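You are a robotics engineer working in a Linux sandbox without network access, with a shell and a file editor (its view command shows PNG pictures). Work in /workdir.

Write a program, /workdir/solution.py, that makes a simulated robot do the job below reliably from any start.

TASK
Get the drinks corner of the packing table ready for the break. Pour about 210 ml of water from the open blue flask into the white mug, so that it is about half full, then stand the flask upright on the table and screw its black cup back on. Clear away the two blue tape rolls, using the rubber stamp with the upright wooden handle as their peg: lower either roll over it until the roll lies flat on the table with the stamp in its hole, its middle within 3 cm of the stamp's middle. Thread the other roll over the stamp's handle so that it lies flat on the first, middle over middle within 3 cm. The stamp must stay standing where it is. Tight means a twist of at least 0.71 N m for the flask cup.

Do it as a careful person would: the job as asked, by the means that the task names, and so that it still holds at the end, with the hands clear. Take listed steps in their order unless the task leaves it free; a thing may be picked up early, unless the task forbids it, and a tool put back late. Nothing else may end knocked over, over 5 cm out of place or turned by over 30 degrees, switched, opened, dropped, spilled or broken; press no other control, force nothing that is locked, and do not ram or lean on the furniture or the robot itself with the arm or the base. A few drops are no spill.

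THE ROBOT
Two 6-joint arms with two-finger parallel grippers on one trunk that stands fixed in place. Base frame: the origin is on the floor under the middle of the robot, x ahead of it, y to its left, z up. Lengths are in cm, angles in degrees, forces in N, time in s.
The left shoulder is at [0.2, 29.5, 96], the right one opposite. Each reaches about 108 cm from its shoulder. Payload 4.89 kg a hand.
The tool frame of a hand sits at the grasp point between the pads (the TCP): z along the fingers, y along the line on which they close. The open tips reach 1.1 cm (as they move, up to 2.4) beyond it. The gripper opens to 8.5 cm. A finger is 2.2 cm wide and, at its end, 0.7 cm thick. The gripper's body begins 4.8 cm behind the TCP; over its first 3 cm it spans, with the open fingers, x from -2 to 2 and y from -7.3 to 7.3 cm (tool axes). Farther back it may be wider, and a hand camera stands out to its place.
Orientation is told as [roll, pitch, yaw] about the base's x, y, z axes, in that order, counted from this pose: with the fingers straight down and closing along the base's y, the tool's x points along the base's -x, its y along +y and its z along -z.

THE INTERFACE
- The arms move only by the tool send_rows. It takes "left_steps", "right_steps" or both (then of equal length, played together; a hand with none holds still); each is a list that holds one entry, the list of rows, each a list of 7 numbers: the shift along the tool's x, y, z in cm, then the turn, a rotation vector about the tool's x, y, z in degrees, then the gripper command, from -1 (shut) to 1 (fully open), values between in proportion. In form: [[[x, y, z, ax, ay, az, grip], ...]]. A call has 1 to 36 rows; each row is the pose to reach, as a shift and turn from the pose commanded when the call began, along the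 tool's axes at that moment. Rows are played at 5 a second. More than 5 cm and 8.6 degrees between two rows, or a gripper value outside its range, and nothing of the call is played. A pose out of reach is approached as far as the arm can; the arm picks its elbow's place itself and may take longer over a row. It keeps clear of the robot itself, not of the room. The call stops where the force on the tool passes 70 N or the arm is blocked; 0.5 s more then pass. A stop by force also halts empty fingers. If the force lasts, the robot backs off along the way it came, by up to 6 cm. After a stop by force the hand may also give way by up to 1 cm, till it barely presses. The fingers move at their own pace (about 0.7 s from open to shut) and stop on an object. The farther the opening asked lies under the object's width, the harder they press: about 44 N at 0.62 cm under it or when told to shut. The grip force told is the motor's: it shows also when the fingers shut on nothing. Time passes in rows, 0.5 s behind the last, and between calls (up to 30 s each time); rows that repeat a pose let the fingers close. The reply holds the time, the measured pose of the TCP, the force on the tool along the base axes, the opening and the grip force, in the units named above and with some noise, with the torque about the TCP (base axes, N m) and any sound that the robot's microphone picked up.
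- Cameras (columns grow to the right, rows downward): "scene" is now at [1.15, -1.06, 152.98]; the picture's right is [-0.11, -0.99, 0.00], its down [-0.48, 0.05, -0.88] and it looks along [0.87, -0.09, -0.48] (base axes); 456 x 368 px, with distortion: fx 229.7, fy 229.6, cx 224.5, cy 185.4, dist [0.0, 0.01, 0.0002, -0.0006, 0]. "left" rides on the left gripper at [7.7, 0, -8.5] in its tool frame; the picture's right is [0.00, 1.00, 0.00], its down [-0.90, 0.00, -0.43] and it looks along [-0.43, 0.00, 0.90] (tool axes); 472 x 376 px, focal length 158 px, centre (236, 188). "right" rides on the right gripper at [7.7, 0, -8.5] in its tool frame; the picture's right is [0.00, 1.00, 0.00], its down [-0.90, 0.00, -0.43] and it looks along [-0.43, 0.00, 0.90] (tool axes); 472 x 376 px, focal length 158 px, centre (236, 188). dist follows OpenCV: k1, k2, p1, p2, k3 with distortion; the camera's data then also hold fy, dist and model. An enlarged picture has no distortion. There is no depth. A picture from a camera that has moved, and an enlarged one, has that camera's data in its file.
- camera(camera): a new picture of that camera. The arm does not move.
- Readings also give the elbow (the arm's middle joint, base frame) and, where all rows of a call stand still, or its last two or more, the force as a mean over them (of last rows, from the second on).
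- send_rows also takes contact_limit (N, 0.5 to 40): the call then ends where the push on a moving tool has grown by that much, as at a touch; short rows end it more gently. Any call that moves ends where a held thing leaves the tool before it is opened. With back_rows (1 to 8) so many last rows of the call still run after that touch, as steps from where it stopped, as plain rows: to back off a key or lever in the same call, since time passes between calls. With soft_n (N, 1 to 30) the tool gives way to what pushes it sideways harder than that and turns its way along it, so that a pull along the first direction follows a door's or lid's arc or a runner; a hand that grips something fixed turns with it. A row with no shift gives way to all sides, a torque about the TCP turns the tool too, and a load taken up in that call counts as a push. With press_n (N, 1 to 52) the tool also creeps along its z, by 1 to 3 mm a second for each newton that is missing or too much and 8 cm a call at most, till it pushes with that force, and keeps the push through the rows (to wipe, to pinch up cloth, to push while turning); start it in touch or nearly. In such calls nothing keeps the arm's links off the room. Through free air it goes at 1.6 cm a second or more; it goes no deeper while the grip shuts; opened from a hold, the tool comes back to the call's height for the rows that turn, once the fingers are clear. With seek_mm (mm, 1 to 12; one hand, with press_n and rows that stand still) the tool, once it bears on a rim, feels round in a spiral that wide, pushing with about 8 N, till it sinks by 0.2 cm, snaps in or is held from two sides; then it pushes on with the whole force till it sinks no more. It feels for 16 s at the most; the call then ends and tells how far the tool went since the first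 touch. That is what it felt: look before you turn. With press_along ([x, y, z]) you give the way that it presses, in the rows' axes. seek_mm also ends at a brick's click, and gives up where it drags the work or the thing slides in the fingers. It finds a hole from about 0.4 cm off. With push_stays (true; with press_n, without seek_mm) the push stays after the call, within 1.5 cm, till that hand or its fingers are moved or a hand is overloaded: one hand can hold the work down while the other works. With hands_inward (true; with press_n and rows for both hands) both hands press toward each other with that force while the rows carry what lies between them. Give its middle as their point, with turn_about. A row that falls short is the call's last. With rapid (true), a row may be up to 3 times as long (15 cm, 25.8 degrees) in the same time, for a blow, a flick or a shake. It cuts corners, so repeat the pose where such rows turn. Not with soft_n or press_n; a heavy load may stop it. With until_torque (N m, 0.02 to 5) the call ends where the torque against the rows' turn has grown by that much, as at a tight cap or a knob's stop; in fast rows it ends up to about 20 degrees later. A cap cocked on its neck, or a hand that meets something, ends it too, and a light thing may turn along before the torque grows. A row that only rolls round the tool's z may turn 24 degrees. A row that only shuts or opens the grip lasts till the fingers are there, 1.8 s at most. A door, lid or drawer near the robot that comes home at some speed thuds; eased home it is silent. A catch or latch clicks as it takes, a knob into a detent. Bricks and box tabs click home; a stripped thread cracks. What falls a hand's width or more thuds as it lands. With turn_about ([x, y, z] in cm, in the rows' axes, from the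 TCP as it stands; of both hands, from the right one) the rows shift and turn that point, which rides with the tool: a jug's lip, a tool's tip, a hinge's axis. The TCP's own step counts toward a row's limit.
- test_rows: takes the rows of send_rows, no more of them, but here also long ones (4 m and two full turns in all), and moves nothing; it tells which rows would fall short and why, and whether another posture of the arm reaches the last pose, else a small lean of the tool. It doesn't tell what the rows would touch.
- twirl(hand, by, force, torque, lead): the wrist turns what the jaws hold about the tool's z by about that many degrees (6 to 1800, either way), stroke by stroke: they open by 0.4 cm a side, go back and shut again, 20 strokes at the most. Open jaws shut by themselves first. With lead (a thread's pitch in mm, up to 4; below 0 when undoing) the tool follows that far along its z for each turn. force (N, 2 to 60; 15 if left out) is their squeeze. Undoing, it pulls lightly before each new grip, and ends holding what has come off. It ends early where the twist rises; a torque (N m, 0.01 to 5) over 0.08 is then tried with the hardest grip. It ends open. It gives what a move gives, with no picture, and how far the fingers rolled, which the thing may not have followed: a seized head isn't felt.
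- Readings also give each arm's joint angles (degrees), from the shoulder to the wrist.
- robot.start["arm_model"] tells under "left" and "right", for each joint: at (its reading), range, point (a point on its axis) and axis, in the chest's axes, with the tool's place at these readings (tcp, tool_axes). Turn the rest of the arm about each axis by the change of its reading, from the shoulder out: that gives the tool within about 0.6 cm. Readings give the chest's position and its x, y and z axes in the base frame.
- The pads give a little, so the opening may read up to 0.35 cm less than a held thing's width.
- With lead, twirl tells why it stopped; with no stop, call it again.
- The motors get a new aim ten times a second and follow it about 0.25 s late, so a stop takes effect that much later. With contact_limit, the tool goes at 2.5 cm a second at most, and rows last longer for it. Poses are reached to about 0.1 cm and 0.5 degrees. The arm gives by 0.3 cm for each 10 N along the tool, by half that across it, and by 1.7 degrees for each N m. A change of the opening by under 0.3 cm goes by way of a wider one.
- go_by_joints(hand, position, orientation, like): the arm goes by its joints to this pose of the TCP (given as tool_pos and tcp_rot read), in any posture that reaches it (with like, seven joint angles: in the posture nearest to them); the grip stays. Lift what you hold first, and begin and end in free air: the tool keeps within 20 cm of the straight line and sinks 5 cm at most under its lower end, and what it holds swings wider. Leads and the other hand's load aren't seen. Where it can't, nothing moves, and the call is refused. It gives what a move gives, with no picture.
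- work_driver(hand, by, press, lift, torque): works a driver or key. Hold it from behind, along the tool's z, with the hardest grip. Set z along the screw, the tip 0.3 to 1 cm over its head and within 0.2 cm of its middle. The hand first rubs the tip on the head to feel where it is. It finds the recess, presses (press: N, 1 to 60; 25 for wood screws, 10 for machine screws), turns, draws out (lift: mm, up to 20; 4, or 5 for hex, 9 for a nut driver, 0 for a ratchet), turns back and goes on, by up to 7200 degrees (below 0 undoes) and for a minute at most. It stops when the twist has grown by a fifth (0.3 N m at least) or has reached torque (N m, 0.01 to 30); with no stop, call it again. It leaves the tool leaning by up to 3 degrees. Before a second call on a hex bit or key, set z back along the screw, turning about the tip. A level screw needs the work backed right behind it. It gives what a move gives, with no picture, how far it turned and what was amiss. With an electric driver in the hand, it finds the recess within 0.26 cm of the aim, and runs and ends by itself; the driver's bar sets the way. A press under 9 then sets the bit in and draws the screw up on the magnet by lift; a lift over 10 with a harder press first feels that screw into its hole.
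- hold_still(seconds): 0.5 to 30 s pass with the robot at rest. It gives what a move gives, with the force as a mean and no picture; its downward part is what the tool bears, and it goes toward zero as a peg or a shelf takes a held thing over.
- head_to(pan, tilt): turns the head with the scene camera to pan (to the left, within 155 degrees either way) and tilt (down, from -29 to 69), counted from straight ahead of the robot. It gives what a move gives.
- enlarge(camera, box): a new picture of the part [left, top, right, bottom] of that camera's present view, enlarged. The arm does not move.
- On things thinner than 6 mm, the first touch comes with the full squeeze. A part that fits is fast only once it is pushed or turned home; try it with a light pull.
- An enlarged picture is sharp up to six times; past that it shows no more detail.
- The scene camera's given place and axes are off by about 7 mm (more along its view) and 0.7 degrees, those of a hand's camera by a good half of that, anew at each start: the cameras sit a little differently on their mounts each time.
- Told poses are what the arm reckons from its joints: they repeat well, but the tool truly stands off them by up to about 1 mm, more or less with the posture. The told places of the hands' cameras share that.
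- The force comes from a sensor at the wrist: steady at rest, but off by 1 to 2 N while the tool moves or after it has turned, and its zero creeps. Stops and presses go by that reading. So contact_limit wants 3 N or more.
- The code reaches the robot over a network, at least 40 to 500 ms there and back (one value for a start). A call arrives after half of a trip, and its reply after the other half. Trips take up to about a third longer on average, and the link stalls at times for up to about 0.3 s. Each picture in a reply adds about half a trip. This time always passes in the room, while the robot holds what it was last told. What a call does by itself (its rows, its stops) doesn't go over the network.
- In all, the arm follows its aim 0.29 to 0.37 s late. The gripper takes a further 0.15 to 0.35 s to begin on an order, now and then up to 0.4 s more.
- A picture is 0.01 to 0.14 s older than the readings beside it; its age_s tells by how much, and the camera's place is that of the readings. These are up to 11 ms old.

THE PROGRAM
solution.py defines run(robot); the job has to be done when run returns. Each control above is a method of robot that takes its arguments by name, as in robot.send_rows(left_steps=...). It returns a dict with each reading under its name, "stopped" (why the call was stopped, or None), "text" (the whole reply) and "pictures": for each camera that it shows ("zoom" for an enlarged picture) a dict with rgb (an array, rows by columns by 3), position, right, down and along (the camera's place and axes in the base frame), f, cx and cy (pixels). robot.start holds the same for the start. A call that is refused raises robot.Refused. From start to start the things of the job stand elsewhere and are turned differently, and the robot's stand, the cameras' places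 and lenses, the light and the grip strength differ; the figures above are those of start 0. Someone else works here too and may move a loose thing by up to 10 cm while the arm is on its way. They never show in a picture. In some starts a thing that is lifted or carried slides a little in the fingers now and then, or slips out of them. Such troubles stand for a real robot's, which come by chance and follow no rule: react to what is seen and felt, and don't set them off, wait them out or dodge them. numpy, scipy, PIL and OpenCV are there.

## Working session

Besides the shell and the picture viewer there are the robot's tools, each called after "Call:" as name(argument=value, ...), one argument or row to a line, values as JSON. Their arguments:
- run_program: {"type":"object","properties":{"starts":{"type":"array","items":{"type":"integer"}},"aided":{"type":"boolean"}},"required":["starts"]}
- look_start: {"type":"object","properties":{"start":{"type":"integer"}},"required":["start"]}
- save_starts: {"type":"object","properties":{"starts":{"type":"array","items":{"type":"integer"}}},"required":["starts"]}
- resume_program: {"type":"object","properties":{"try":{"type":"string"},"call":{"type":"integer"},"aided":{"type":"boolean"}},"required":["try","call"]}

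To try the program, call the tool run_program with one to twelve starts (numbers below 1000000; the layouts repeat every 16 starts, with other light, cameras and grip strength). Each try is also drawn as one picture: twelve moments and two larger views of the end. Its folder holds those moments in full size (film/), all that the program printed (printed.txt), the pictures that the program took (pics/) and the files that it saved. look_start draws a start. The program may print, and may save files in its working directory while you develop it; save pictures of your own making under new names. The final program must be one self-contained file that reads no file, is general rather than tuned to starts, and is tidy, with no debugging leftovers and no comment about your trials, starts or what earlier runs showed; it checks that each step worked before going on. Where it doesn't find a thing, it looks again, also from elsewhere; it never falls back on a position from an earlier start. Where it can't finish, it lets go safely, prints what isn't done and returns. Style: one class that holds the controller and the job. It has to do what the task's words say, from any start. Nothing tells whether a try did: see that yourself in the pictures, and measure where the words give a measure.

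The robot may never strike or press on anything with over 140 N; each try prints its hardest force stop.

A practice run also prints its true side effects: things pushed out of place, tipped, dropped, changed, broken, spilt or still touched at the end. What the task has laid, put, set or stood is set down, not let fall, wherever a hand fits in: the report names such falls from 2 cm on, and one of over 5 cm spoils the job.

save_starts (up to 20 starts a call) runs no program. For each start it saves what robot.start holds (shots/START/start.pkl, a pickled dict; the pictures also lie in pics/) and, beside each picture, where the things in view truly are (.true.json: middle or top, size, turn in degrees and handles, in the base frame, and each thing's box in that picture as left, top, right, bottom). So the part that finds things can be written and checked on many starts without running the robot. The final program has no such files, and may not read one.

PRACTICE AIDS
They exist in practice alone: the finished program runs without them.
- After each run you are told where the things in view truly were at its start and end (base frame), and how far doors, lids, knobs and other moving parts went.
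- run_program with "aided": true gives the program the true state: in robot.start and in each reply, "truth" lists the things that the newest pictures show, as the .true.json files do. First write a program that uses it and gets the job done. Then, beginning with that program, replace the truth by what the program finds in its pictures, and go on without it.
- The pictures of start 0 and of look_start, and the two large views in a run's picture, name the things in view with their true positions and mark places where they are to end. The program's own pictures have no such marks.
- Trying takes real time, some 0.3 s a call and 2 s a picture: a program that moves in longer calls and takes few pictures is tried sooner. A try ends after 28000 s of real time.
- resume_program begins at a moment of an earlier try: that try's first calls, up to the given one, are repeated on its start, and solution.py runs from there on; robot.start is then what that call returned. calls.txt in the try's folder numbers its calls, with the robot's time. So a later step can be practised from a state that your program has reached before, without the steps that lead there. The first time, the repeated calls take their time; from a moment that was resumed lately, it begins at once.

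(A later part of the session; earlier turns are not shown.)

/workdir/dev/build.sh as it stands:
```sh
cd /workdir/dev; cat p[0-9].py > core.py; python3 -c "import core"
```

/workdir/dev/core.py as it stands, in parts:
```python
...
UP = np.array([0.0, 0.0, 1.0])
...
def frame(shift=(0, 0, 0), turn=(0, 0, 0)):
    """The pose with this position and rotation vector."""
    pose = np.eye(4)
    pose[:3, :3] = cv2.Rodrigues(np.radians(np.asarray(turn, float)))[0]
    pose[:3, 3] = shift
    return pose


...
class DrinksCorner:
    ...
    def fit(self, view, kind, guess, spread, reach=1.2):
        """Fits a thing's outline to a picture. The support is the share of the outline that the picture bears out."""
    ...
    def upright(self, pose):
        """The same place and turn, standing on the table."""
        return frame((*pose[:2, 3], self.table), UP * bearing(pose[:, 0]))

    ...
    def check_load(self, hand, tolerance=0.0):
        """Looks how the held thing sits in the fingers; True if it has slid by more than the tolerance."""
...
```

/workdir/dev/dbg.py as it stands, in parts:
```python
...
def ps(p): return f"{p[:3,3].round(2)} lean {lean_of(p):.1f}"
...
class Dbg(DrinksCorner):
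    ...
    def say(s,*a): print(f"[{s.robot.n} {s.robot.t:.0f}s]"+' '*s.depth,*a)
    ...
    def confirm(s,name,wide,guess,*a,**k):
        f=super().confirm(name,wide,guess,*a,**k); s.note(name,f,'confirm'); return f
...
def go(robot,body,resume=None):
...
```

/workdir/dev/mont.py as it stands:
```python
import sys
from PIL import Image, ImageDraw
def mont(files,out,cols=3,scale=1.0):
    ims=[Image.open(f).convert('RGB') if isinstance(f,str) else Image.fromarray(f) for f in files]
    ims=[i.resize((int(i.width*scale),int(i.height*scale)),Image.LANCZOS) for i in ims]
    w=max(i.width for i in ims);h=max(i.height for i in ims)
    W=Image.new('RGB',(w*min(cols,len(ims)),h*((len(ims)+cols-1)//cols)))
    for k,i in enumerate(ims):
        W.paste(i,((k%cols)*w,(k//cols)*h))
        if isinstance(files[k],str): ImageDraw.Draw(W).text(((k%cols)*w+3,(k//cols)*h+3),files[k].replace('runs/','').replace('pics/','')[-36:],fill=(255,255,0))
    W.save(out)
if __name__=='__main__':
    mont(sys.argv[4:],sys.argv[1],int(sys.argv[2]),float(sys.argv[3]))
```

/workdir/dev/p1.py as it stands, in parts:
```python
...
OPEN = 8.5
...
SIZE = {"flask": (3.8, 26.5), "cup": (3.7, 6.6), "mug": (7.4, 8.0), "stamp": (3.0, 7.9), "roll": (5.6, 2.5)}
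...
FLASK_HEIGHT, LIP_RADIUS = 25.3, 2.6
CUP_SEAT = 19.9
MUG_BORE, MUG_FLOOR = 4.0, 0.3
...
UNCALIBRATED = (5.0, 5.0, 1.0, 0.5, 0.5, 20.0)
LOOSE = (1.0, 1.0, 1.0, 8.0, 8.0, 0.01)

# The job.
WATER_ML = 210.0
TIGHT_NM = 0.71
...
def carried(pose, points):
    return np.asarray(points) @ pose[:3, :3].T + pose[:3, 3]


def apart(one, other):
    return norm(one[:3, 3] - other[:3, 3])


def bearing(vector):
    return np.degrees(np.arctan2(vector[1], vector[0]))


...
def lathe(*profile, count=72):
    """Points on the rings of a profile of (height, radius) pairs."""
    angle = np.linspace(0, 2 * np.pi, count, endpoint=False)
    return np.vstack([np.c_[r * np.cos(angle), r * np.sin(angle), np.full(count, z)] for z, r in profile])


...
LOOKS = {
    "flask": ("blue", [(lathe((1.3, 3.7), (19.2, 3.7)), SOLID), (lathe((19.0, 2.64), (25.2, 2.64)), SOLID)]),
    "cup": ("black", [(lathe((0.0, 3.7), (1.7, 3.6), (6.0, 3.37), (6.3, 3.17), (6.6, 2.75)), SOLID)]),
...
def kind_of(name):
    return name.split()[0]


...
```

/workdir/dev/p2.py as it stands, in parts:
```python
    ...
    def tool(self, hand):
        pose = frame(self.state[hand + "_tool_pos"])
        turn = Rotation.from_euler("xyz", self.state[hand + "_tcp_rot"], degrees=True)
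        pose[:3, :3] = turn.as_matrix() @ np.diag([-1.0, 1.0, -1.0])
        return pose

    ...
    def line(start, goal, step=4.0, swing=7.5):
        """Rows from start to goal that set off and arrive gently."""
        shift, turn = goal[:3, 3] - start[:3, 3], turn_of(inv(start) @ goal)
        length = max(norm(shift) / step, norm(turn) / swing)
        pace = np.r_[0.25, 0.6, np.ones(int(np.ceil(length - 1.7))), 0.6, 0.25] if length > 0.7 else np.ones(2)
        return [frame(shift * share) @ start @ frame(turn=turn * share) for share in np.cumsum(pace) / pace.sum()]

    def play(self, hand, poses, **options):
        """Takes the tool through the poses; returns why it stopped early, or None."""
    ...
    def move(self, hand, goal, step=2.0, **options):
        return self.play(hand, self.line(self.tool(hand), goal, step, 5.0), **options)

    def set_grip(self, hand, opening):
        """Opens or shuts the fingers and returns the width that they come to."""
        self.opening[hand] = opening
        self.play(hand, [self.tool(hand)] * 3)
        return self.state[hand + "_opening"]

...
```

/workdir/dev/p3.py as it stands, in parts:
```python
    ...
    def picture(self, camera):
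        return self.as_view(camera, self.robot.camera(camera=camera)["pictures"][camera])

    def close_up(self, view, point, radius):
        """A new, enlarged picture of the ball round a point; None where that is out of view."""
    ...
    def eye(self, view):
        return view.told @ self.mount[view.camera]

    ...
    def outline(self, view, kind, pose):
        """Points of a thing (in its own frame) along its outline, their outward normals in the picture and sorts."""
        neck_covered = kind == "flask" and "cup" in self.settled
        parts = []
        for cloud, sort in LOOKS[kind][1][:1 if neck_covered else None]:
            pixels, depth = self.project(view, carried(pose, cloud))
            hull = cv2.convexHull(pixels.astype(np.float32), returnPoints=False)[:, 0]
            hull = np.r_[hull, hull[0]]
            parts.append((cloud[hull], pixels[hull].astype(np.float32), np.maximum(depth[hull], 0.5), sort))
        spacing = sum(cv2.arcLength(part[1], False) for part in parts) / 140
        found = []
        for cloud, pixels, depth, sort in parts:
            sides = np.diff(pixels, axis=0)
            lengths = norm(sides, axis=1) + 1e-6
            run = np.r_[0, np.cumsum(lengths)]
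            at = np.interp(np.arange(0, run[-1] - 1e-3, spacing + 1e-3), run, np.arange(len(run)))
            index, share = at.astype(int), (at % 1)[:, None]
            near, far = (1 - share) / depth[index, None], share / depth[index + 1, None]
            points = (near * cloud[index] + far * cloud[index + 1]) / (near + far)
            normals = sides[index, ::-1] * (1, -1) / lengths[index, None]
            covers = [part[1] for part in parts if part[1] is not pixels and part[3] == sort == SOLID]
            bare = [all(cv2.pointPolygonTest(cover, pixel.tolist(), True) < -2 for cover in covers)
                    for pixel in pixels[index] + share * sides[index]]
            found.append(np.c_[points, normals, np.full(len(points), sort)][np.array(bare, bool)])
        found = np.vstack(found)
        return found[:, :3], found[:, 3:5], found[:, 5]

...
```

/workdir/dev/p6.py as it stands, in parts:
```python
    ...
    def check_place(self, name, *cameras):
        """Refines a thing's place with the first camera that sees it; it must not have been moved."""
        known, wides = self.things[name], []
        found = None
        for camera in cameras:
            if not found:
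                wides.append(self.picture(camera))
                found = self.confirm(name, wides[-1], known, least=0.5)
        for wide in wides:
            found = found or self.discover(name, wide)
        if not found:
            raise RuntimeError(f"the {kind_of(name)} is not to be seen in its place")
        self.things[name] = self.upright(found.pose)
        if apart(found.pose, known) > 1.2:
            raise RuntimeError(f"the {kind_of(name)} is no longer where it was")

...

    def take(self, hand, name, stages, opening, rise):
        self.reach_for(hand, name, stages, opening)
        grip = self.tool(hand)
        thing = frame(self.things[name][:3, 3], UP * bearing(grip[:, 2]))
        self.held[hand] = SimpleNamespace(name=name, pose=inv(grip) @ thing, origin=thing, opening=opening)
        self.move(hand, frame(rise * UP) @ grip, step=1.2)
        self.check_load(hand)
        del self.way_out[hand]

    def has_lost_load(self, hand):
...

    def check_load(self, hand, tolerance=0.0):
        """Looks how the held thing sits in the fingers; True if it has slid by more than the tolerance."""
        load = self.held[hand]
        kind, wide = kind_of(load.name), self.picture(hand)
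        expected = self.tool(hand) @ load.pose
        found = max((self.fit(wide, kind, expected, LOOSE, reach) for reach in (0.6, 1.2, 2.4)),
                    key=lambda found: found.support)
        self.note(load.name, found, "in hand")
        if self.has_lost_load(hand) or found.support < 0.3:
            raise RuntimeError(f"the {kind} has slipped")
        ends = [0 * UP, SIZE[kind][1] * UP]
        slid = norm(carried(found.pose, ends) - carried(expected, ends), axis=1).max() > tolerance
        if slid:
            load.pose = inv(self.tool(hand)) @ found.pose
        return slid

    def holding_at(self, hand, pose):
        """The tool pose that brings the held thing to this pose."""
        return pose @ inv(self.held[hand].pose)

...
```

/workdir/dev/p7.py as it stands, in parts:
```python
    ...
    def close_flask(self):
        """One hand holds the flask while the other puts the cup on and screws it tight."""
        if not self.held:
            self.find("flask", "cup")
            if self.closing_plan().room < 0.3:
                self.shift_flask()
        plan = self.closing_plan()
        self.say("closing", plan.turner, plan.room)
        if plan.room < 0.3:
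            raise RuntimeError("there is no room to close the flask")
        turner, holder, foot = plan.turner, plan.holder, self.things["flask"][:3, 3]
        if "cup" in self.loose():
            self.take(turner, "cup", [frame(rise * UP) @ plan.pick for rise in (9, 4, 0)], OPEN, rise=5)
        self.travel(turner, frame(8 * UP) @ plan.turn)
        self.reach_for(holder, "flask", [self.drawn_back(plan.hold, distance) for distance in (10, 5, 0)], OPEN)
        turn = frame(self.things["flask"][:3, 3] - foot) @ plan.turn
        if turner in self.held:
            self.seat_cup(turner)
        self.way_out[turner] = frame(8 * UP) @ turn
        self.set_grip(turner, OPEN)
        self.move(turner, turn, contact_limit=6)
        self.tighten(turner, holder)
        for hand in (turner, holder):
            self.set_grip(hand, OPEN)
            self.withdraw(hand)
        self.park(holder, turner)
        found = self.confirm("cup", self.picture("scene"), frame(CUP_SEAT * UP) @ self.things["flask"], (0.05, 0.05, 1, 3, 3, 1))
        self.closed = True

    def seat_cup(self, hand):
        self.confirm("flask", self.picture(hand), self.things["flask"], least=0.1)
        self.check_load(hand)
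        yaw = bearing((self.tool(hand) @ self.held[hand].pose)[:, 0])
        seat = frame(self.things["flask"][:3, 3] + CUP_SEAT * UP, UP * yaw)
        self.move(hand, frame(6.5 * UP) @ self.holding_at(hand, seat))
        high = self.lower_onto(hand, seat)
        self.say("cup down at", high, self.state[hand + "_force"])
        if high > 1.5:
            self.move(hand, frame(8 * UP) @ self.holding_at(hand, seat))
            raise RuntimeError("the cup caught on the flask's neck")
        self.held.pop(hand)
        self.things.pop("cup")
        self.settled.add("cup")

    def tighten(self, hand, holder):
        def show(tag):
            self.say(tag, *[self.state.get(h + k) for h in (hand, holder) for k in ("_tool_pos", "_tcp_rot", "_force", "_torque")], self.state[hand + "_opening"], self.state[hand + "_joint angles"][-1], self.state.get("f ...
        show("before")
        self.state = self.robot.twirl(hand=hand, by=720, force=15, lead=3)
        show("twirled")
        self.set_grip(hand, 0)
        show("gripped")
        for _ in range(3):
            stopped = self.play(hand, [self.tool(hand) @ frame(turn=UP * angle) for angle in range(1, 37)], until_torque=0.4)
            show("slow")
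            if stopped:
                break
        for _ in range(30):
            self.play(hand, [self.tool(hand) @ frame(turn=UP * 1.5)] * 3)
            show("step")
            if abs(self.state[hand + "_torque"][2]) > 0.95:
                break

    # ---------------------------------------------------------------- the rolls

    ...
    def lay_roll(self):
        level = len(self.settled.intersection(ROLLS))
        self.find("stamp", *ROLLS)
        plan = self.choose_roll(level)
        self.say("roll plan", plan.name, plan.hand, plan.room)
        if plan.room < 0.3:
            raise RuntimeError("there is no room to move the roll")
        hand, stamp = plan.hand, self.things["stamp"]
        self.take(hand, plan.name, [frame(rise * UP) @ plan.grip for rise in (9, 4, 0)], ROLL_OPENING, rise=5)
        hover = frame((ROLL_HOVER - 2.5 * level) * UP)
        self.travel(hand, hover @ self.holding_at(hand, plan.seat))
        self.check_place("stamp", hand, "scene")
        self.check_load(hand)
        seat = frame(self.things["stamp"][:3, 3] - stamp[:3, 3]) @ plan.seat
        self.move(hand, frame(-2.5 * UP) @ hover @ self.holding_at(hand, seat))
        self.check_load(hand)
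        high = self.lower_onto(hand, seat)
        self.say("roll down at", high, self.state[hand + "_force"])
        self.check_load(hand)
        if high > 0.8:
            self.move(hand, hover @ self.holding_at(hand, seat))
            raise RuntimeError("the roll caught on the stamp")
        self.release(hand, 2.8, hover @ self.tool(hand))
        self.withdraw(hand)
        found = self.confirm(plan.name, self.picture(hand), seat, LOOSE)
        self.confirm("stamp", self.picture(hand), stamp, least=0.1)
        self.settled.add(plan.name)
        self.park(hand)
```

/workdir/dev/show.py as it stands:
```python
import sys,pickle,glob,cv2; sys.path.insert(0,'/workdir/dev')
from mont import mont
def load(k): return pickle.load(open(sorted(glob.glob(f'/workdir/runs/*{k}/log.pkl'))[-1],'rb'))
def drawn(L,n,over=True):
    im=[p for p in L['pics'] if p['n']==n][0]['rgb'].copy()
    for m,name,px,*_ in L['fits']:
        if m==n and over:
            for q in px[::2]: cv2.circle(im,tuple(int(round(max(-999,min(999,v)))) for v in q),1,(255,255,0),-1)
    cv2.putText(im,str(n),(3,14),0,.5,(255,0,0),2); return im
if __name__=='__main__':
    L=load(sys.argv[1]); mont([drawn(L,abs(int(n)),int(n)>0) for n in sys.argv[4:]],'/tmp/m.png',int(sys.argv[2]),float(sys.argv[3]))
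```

```bash
cd /workdir && cat > solution.py <<'E'
import sys; sys.path.insert(0,'/workdir/dev')
from dbg import *
def body(c):
    c.opening['left']=0
    T=c.tool('right'); L=c.tool('left'); c.say(ps(T),ps(L))
    T[:3,3]=(L[0,3]+.06,L[1,3]-.08,121)
    for *d,tilt in [(0,0,0),(.35,0,0),(0,.5,0),(-.5,0,0),(0,-.7,0),(0,0,3),(0,0,-6),(0.3,0,8)]:
        P=frame((*d,0))@T@frame(4.8*UP,(0,tilt,0))@frame(-4.8*UP)
        c.move('right',P)
        st=c.move('right',frame(-7*UP)@P,step=.25,contact_limit=5)
        c.say('OFF',d,tilt,c.state['right_tool_pos'],c.state['right_force'],c.state['right_torque'])
        c.play('right',[c.tool('right')]*4,press_n=8,seek_mm=6)
        c.say('  SEEK',c.state['right_tool_pos'],c.state['right_force'],c.state['right_torque'],c.state['stopped'],{k:v for k,v in c.state.items() if not k.startswith(('left','right','chest','head','text','pict','truth','time','stopped'))})
        c.move('right',frame(UP*(121-c.tool('right')[2,3]))@c.tool('right'))
    c.check_load('right')
def run(robot): go(robot,body,('014_start18',265))
E
```

```text
(no output)
```

Call:
resume_program(
  try="014_start18",
  call=279,
  aided=true,
)

```text
start 18: the program ran to its end; ended at 393 s after 33 calls; force stops 0; side effects: flask is still touched; flask/cap is still touched; picture: runs/016_start18/film.png
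truly, at the start (base frame, cm): vacuum flask middle [79.2, -18.8, 102.6], turned -73.0 degrees; enamel mug middle [85.1, -34.3, 94.0], turned 37.0 degrees; packing table top top [92.8, 38.0, 90.0], turned -90.0 degrees; masking tape middle [89.3, 6.3, 91.2], turned 91.0 degrees; masking tape middle [95.5, -13.2, 91.2], turned -75.0 degrees
truly, at the end (base frame, cm): vacuum flask middle [65.7, -24.9, 102.7], turned -84.0 degrees; enamel mug middle [85.1, -34.3, 94.0], turned 37.0 degrees; packing table top top [92.8, 38.0, 90.0], turned -90.0 degrees; masking tape middle [89.3, 6.3, 91.2], turned 91.0 degrees; masking tape middle [95.5, -13.2, 91.2], turned -75.0 degrees; flask cup middle [66.2, -24.8, 119.6], turned 158.0 degrees; desk fan vanes middle [107.8, -39.1, 116.5], turned to 0.0 degrees (shut 0.0, open 180.0)
truly, parts that move: desk fan vanes turns from 0 (shut) to 180 (open) degrees: 0 at the start, 0 to 0 on the way, 0 at the end
```

```bash
cd /workdir && grep -v STOP runs/016*/out.txt | cut -c1-400
```

```text
[265 254s] [ 65.75 -24.88 122.5 ] lean 179.8 [ 65.89 -24.99 101.93] lean 118.1
[267 262s] OFF [0, 0] 0 [65.85, -25.08, 115.01] [-0.6, 1.3, 0.2] [0.05, 0.01, 0.0]
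[268 279s]   SEEK [65.86, -25.62, 115.05] [1.8, 9.8, 5.0] [0.7, -0.1, -0.07] None {'the right tool went since the first touch': [-0.03, -0.57, 0.06]}
[271 284s] OFF [0.35, 0] 0 [66.28, -25.03, 120.12] [-0.3, 0.3, 0.8] [0.02, 0.0, 0.0]
[272 295s]   SEEK [66.2, -25.25, 115.09] [-1.1, 0.7, 1.1] [-0.06, 0.2, 0.01] stopped in row 4 (right hand): it sank and bears again, or is held from two sides; the commanded pose is now the measured one {'the right tool went since the first touch': [-0.05, -0.23, -5.0]}
[275 300s] OFF [0, 0.5] 0 [65.94, -24.61, 120.08] [0.0, 0.1, 0.9] [-0.02, -0.01, 0.03]
[276 314s]   SEEK [65.94, -25.05, 115.01] [-0.3, 0.4, 0.1] [-0.06, -0.02, 0.01] stopped in row 4 (right hand): it sank and bears again, or is held from two sides; the commanded pose is now the measured one {'the right tool went since the first touch': [0.03, -0.44, -5.03]}
[279 320s] OFF [-0.5, 0] 0 [65.49, -25.04, 120.03] [-0.2, 0.2, 1.1] [-0.02, -0.08, -0.01]
[280 330s]   SEEK [65.85, -25.05, 115.05] [-1.0, 0.5, 0.8] [-0.09, -0.15, 0.01] stopped in row 4 (right hand): it sank and bears again, or is held from two sides; the commanded pose is now the measured one {'the right tool went since the first touch': [0.4, 0.05, -5.0]}
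[283 335s] OFF [0, -0.7] 0 [65.94, -25.76, 120.07] [-0.2, -0.1, 0.9] [-0.01, 0.01, 0.0]
[284 352s]   SEEK [65.37, -25.63, 120.01] [-1.0, -2.8, 8.2] [0.11, -0.15, -0.04] None {'the right tool went since the first touch': [-0.53, 0.13, -0.02]}
[287 356s] OFF [0, 0] 3 [66.2, -24.99, 119.96] [0.6, 0.1, 0.6] [-0.01, 0.08, -0.01]
[288 365s]   SEEK [65.8, -24.99, 115.05] [-0.7, -0.1, 1.3] [-0.01, 0.01, -0.01] stopped in row 4 (right hand): it sank and bears again, or is held from two sides; the commanded pose is now the measured one {'the right tool went since the first touch': [-0.38, 0.0, -4.88]}
[291 370s] OFF [0, 0] -6 [65.49, -25.23, 120.31] [0.0, 0.1, 0.7] [-0.05, 0.02, -0.01]
[292 380s]   SEEK [65.66, -24.97, 115.03] [0.2, 1.1, 1.0] [-0.06, -0.11, 0.01] stopped in row 4 (right hand): it sank and bears again, or is held from two sides; the commanded pose is now the measured one {'the right tool went since the first touch': [0.2, 0.21, -5.27]}
[295 386s] OFF [0.3, 0] 8 [66.84, -24.82, 119.86] [0.4, 0.9, 0.5] [0.07, 0.1, -0.01]
[296 391s]   SEEK [66.45, -24.73, 118.33] [-0.4, -0.4, 0.6] [0.11, -0.11, 0.02] stopped in row 4 (right hand): it sank and bears again, or is held from two sides; the commanded pose is now the measured one {'the right tool went since the first touch': [-0.36, 0.11, -1.44]}
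[298 392s] in hand cup right [ 65.85 -25.14 116.5 ] lean 1.3 yaw -21 sup 0.74 err [-0.28 -0.35  0.2 ]
[298 392s] END cpu 1
```

```bash
cd /workdir/dev && python3 - <<'E'
p=open('p1.py').read()
p=p.replace("LOOSE = (1.0, 1.0, 1.0, 8.0, 8.0, 0.01)\n","LOOSE = (1.0, 1.0, 1.0, 8.0, 8.0, 0.01)\nUNTILTED = (1.0, 1.0, 1.0, 0.01, 0.01, 0.01)\n")
open('p1.py','w').write(p)
p=open('p6.py').read()
p=p.replace('''        kind, wide = kind_of(load.name), self.picture(hand)
        expected = self.tool(hand) @ load.pose
        found = max((self.fit(wide, kind, expected, LOOSE, reach) for reach in (0.6, 1.2, 2.4)),
                    key=lambda found: found.support)
''','''        kind, wide = kind_of(load.name), self.picture(hand)
        expected = self.tool(hand) @ load.pose
        view = kind != "flask" and self.close_up(wide, carried(expected, UP * SIZE[kind][1] / 2), 6.5) or wide
        fits = [self.fit(view, kind, expected, UNTILTED if kind == "cup" else LOOSE, reach) for reach in (0.6, 1.2, 2.4)]
        found = max(fits, key=lambda found: found.support)
''').replace("def check_load(self, hand, tolerance=0.0)","def check_load(self, hand, tolerance=0.3)")
p=p.replace('''        grip = self.tool(hand)
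        thing = frame(self.things[name][:3, 3], UP * bearing(grip[:, 2]))
        self.held[hand] = SimpleNamespace(name=name, pose=inv(grip) @ thing, origin=thing, opening=opening)
        self.move(hand, frame(rise * UP) @ grip, step=1.2)
''','''        self.held[hand] = SimpleNamespace(name=name, pose=pose, origin=self.tool(hand) @ pose, opening=opening)
        self.move(hand, frame(rise * UP) @ self.tool(hand), step=1.2)
''').replace('''    def take(self, hand, name, stages, opening, rise):
''','''    def take(self, hand, name, stages, opening, rise):
        pose = inv(stages[-1]) @ frame(self.things[name][:3, 3], UP * bearing(-stages[-1][:, 0]))
''')
open('p6.py','w').write(p)
p=open('p7.py').read()
p=p.replace('''        turn = frame(self.things["flask"][:3, 3] - foot) @ plan.turn
''','''        self.things["flask"] = self.upright(self.tool(holder))
        turn = frame(self.things["flask"][:3, 3] - foot) @ plan.turn
''').replace('''        self.confirm("flask", self.picture(hand), self.things["flask"], least=0.1)
''','').replace('''        if high > 1.5:
            self.move(hand, frame(8 * UP) @ self.holding_at(hand, seat))
''','''        if high > 1.2:
            self.play(hand, [self.tool(hand)] * 4, press_n=8, seek_mm=7)
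        if apart(self.tool(hand), self.holding_at(hand, seat)) > 1.5:
            self.move(hand, frame(6 * UP) @ self.tool(hand))
''')
p=p.replace('''        self.check_place("stamp", hand, "scene")
        self.check_load(hand)''','''        self.check_place("stamp", hand, "scene")
        self.check_load(hand, 0)''').replace('''seat))
        self.check_load(hand)
        high''','''seat))
        self.check_load(hand, 0)
        high''')
open('p7.py','w').write(p)
E
sh build.sh; cd ..; cat > solution.py <<'E'
import sys; sys.path.insert(0,'/workdir/dev')
from dbg import *
def body(c):
    c.close_flask(); c.lay_roll(); c.lay_roll()
def run(robot): go(robot,body,('013_start18',239))
E
```

```text
(no output)
```

Call:
resume_program(
  try="013_start18",
  call=239,
  aided=true,
)

```text
start 18: the program ran to its end; ended at 349 s after 84 calls; force stops 0; side effects: none; picture: runs/017_start18/film.png
truly, at the start (base frame, cm): vacuum flask middle [79.2, -18.8, 102.6], turned -73.0 degrees; enamel mug middle [85.1, -34.3, 94.0], turned 37.0 degrees; packing table top top [92.8, 38.0, 90.0], turned -90.0 degrees; masking tape middle [89.3, 6.3, 91.2], turned 91.0 degrees; masking tape middle [95.5, -13.2, 91.2], turned -75.0 degrees
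truly, at the end (base frame, cm): vacuum flask middle [65.7, -24.9, 102.6], turned -80.0 degrees; enamel mug middle [85.1, -34.3, 94.0], turned 37.0 degrees; packing table top top [92.8, 38.0, 90.0], turned -90.0 degrees; masking tape middle [89.3, 6.3, 91.2], turned 91.0 degrees; masking tape middle [95.5, -13.2, 91.2], turned -75.0 degrees; spray bottle middle [112.4, -2.0, 103.5], turned -100.0 degrees; sponge middle [120.0, -18.0, 91.6]; desk fan middle [111.9, -40.2, 109.9], turned -105.0 degrees; spray bottle trigger middle [113.0, 1.6, 112.5], turned to -0.0 degrees (shut 0.0, open 20.0); flask cup middle [65.7, -24.9, 113.2], turned 160.0 degrees; desk fan vanes middle [107.8, -39.1, 116.5], turned to 0.0 degrees (shut 0.0, open 180.0); ink pad middle [109.4, 17.0, 90.8], turned -90.0 degrees
truly, parts that move: sandal strap turns from 0 (shut) to 125 (open) degrees: -0 at the start, -0 to -0 on the way, -0 at the end; desk fan vanes turns from 0 (shut) to 180 (open) degrees: 0 at the start, 0 to 0 on the way, 0 at the end; spray bottle trigger turns from 0 (shut) to 20 (open) degrees: -0 at the start, -0 to -0 on the way, -0 at the end; desk fan speed dial turns from 0 (shut) to 120 (open) degrees: 0 at the start, 0 to 0 on the way, 0 at the end
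```

```bash
cd /workdir && grep -v "   confirm.* scene" runs/017*/out.txt | grep -v "travel" | cut -c1-260
```

```text
[239 213s] > close_flask
[239 213s]  > find flask cup
[239 213s]   > review
[243 213s]    confirm mug NOT SEEN
[247 213s]    confirm mug NOT SEEN
[248 213s]    confirm mug NOT SEEN
[251 213s]  closing right 3.3958452132316648
[251 213s]  > take right cup  8.5
[254 222s]   confirm cup right [68.13  4.8  89.92] lean 0.0 yaw -0 sup 0.99 err [ 0.13 -0.2  -0.08]
[257 225s]   confirm cup right [68.16  4.82 89.93] lean 0.0 yaw -0 sup 0.98 err [ 0.16 -0.18 -0.07]
[260 228s]   confirm cup right [68.17  4.82 89.94] lean 0.0 yaw -0 sup 0.94 err [ 0.17 -0.18 -0.06]
[265 234s]   in hand cup right [68.24  4.64 94.93] lean 0.3 yaw 37 sup 0.81 err [ 0.15 -0.16  0.03]
[269 244s]  confirm flask left [ 65.96 -25.06  89.91] lean 0.0 yaw -0 sup 0.79 err [ 0.26 -0.36 -0.04]
[272 247s]  confirm flask left [ 65.87 -25.03  89.91] lean 0.0 yaw -0 sup 0.79 err [ 0.17 -0.33 -0.04]
[275 250s]  confirm flask left [ 65.85 -25.04  89.91] lean 0.0 yaw 0 sup 0.73 err [ 0.05 -0.24 -0.14]
[279 254s]  in hand cup right [ 65.82 -25.17 117.84] lean 0.3 yaw 16 sup 0.75 err [ 0.1  -0.16 -0.06]
   [281] send_rows STOP stopped in row 28 (right hand): the force on the tool changed by as much as was asked; the commanded pose now 
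[281 262s]  cup down at 0.3862192810692022 [0.3, 0.1, -0.5]
[283 264s]  > tighten right left
[283 264s]   before [65.93, -25.06, 114.61] [-0.1, -0.1, 15.6] [0.2, 0.0, -0.2] [0.01, 0.04, 0.03] [65.83, -25.01, 101.94] [0.0, -62.2, -36.3] [-0.1, -0.3, 0.1] [0.02, -0.02, 0.01] 8.53 -12.3 None None
   [284] twirl STOP it turns too hard, or the strokes slip, at about 1.38 N m
[284 307s]   twirled [65.76, -24.99, 114.47] [0.3, -0.4, -38.2] [1.3, -0.2, -2.2] [0.06, 0.25, 0.08] [65.84, -25.0, 101.94] [0.1, -62.3, -36.3] [0.5, -0.2, -0.1] [0.02, -0.04, 0.0] 8.53 41.6 350.0 6
[285 309s]   gripped [65.77, -24.99, 114.5] [0.4, -0.4, -38.2] [1.4, -0.2, -1.9] [0.02, 0.25, 0.11] [65.84, -25.0, 101.94] [0.1, -62.3, -36.3] [0.3, 0.2, -0.1] [-0.03, -0.06, 0.0] 7.32 41.6 None None
   [286] send_rows STOP stopped in row 3 (right hand): the torque grew by the amount asked; the commanded pose is now the measured one
[286 310s]   slow [65.76, -24.99, 114.5] [0.4, -0.4, -39.1] [-0.2, 0.3, -0.1] [-0.05, -0.02, 0.08] [65.83, -25.01, 101.94] [0.1, -62.3, -37.2] [1.1, -0.1, -0.1] [0.06, 0.05, -0.09] 7.32 42.5 None None
[287 312s]   step [65.75, -24.99, 114.5] [0.4, -0.4, -39.8] [0.5, -0.6, 0.5] [0.01, 0.08, 0.38] [65.82, -25.01, 101.94] [0.1, -62.3, -37.9] [0.5, 0.6, 0.1] [0.02, -0.01, -0.35] 7.32 43.3 None None
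[288 313s]   step [65.74, -24.99, 114.5] [0.3, -0.4, -40.5] [-0.5, -0.8, -0.3] [-0.02, 0.03, 0.89] [65.81, -25.01, 101.94] [0.1, -62.3, -38.5] [0.1, 1.0, -0.2] [0.0, 0.01, -0.88] 7.32 43.9 None None
[289 314s]   step [65.74, -24.98, 114.5] [0.4, -0.5, -41.5] [-0.5, -0.6, -0.3] [-0.02, -0.02, 1.22] [65.81, -25.0, 101.94] [0.1, -62.4, -39.3] [0.4, 0.8, -0.6] [0.05, -0.07, -1.18] 7.32 44.9 None None
[297 332s]  confirm cup scene [ 65.81 -25.06 109.92] lean 5.6 yaw 144 sup 0.94 err [-0.2  -0.06  0.  ]
[297 332s] > lay_roll
[297 332s]  > find stamp roll 1 roll 2
[297 332s]   > review
[300 332s]    confirm mug NOT SEEN
[304 332s]    confirm mug NOT SEEN
[305 332s]    confirm mug NOT SEEN
[308 332s]  roll plan roll 2 left 4.256851570350955
[308 332s]  > take left roll 2  4.2
[311 341s]   confirm roll 2 left [ 95.52 -13.47  89.93] lean 0.0 yaw 0 sup 0.96 err [ 0.02 -0.27 -0.02]
[314 344s]   confirm roll 2 left [ 95.51 -13.45  89.94] lean 0.0 yaw 0 sup 0.89 err [ 0.01 -0.25 -0.01]
[317 347s]   confirm roll 2 NOT SEEN
[319 347s]   confirm roll 2 NOT SEEN
[320 347s]   confirm roll 2 NOT SEEN
[323 347s]   !! take the roll is not to be seen in its place
Traceback (most recent call last):
  File "/workdir/dev/dbg.py", line 65, in go
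    try: body(c)
         ~~~~^^^
  File "solution.py", line 4, in body
    c.close_flask(); c.lay_roll(); c.lay_roll()
                     ~~~~~~~~~~^^
  File "/workdir/dev/dbg.py", line 49, in g
    try: return f(s,*a,**k)
                ~^^^^^^^^^^
  File "/workdir/dev/core.py", line 1082, in lay_roll
    self.take(hand, plan.name, [frame(rise * UP) @ plan.grip for rise in (9, 4, 0)], ROLL_OPENING, rise=5)
    ~~~~~~~~~^^^^^^^^^^^^^^^^^^^^^^^^^^^^^^^^^^^^^^^^^^^^^^^^^^^^^^^^^^^^^^^^^^^^^^^^^^^^^^^^^^^^^^^^^^^^^
  File "/workdir/dev/dbg.py", line 49, in g
    try: return f(s,*a,**k)
                ~^^^^^^^^^^
  File "/workdir/dev/core.py", line 870, in take
    self.reach_for(hand, name, stages, opening)
    ~~~~~~~~~~~~~~^^^^^^^^^^^^^^^^^^^^^^^^^^^^^
  File "/workdir/dev/core.py", line 861, in reach_for
    self.check_place(name, hand, "scene")
    ~~~~~~~~~~~~~~~~^^^^^^^^^^^^^^^^^^^^^
  File "/workdir/dev/core.py", line 845, in check_place
    raise RuntimeError(f"the {kind_of(name)} is not to be seen in its place")
RuntimeError: the roll is not to be seen in its place
[323 347s] END cpu 7
```

```bash
cd /workdir && python3 dev/show.py 017_start18 4 1 297 310 311 313 314 316 317 319
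```

```text
(no output)
```

View /tmp/m.png

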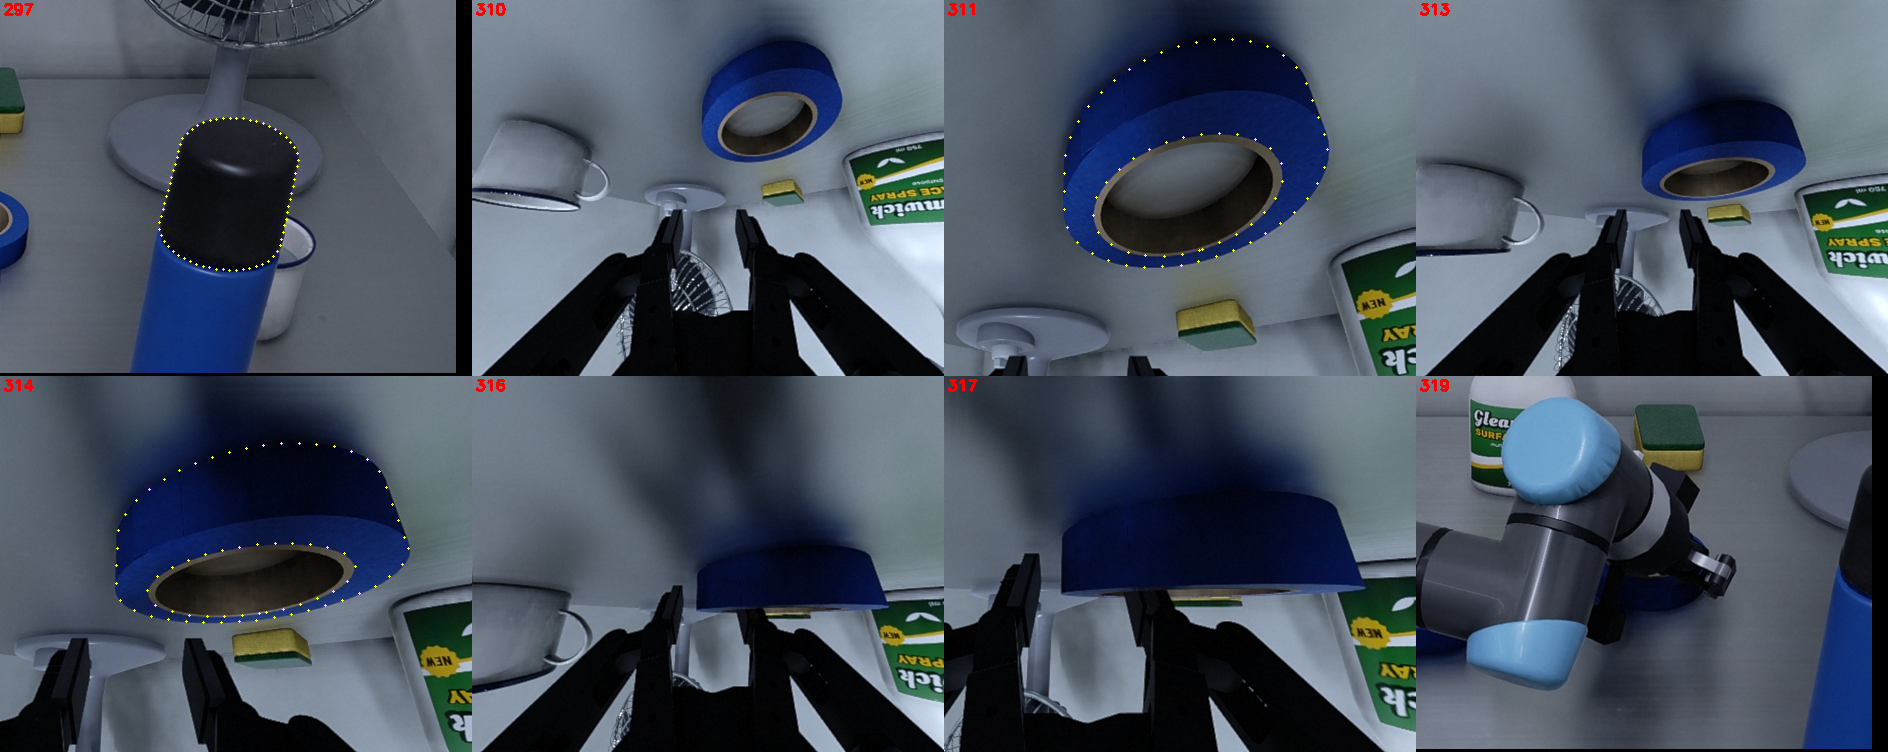

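```bash
cd /workdir/dev && python3 - <<'E'
p=open('p3.py').read()
p=p.replace('''        neck_covered = kind == "flask" and "cup" in self.settled
''','''        eye = carried(inv(pose), self.eye(view)[:3, 3])
        neck_covered = kind == "flask" and "cup" in self.settled
        hole_edge_on = kind == "roll" and eye[2] - SIZE["roll"][1] < 0.2 * norm(eye)
''').replace("[:1 if neck_covered else None]","[:1 if neck_covered or hole_edge_on else None]")
open('p3.py','w').write(p)
p=open('p1.py').read()
p=p.replace("lathe((1.3, 3.7), (19.2, 3.7))","lathe((1.3, 3.67), (19.2, 3.67))")
open('p1.py','w').write(p)
p=open('p6.py').read()
p=p.replace("known, least=0.5)","known, least=0.4)")
open('p6.py','w').write(p)
p=open('p7.py').read()
a=p.index('        show("before")'); b=p.index("    # ---------------------------------------------------------------- the rolls")
p=p[:a]+'''        grip = self.tool(hand)
        for _ in range(8):
            self.set_grip(hand, OPEN)
            self.play(hand, self.line(self.tool(hand), grip @ frame(turn=-54 * UP)))
            self.set_grip(hand, 0)
            show("gripped")
            stroke = [self.tool(hand) @ frame(UP * angle * CUP_LEAD / 360, UP * angle) for angle in range(3, 109, 3)]
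            snug = self.play(hand, stroke, until_torque=0.4)
            show("stroke")
            for _ in range(20 if snug else 0):
                self.play(hand, [self.tool(hand) @ frame(turn=1.2 * UP)] * 3)
                show("step")
                if abs(self.state[hand + "_torque"][2]) > 1.35 * TIGHT_NM:
                    return
        raise RuntimeError("the cup does not come tight")

'''+p[b:]
open('p7.py','w').write(p)
E
sed -i 's/^CUP_SEAT = 19.9/CUP_SEAT, CUP_LEAD = 19.9, 0.35/' p1.py; sh build.sh; python3 -c "
import pickle; print(pickle.load(open('/workdir/shots/0/start.pkl','rb'))['arm_model']['left']['range'])"
```

```text
[[-170.0, 170.0], [-95.0, 112.0], [0.0, 0.0], [2.0, 164.0], [-66.0, 273.0], [-170.0, 170.0], [-175.0, 175.0]]
```

Call:
resume_program(
  try="013_start18",
  call=239,
  aided=true,
)

```text
start 18: the program ran to its end; ended at 234 s after 26 calls; force stops 0; side effects: none; picture: runs/018_start18/film.png
truly, at the start (base frame, cm): vacuum flask middle [79.2, -18.8, 102.6], turned -73.0 degrees; enamel mug middle [85.1, -34.3, 94.0], turned 37.0 degrees; packing table top top [92.8, 38.0, 90.0], turned -90.0 degrees; masking tape middle [89.3, 6.3, 91.2], turned 91.0 degrees; masking tape middle [95.5, -13.2, 91.2], turned -75.0 degrees
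truly, at the end (base frame, cm): vacuum flask middle [65.7, -24.7, 102.6], turned -79.0 degrees; enamel mug middle [85.1, -34.3, 94.0], turned 37.0 degrees; packing table top top [92.8, 38.0, 90.0], turned -90.0 degrees; masking tape middle [89.3, 6.3, 91.2], turned 91.0 degrees; masking tape middle [95.5, -13.2, 91.2], turned -75.0 degrees; flask cup middle [68.1, 4.9, 93.3], turned -170.0 degrees; rubber stamp middle [67.9, 24.3, 93.9], turned 180.0 degrees; sandal strap middle [76.0, 40.8, 96.0], turned to -0.0 degrees (shut 0.0, open 125.0); sandal middle [74.1, 41.1, 93.8], turned -92.0 degrees; ink pad middle [109.4, 17.0, 90.8], turned -90.0 degrees; spray bottle middle [112.4, -2.0, 103.5], turned -100.0 degrees
truly, parts that move: sandal strap turns from 0 (shut) to 125 (open) degrees: -0 at the start, -0 to -0 on the way, -0 at the end
```

```bash
cd /workdir && sed -n '/cup down/,$p' runs/018*/out.txt | grep -v "   confirm.* scene" | grep -v "travel" | cut -c1-260
```

```text
(no output)
```

```bash
cd /workdir && sed -n '/> take/,$p' runs/018*/out.txt | cut -c1-260 | head -12; python3 dev/show.py 018_start18 3 1 259 264 265; cat runs/018*/printed.txt | tail -5
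```

```text
[251 213s]  > take right cup  8.5
[251 213s]   > travel right [ 68.08   4.84 103.7 ] lean 180.0
[254 222s]   confirm cup right [68.12  4.79 89.92] lean 0.0 yaw -0 sup 0.99 err [ 0.12 -0.21 -0.08]
[257 225s]   confirm cup right [68.16  4.81 89.93] lean 0.0 yaw -0 sup 0.98 err [ 0.16 -0.19 -0.07]
[260 228s]   confirm cup right [68.16  4.81 89.93] lean 0.0 yaw -0 sup 0.93 err [ 0.16 -0.19 -0.07]
   [263] send_rows STOP stopped in row 7 (right hand): the held thing left the tool; the commanded pose is now the measured one
[265 234s]   in hand cup right [67.28  4.48 94.08] lean 0.1 yaw 37 sup 0.25 err [-0.81 -0.42  4.08]
[265 234s]   !! take the cup has slipped
Traceback (most recent call last):
  File "/workdir/dev/dbg.py", line 65, in go
    try: body(c)
         ~~~~^^^
```

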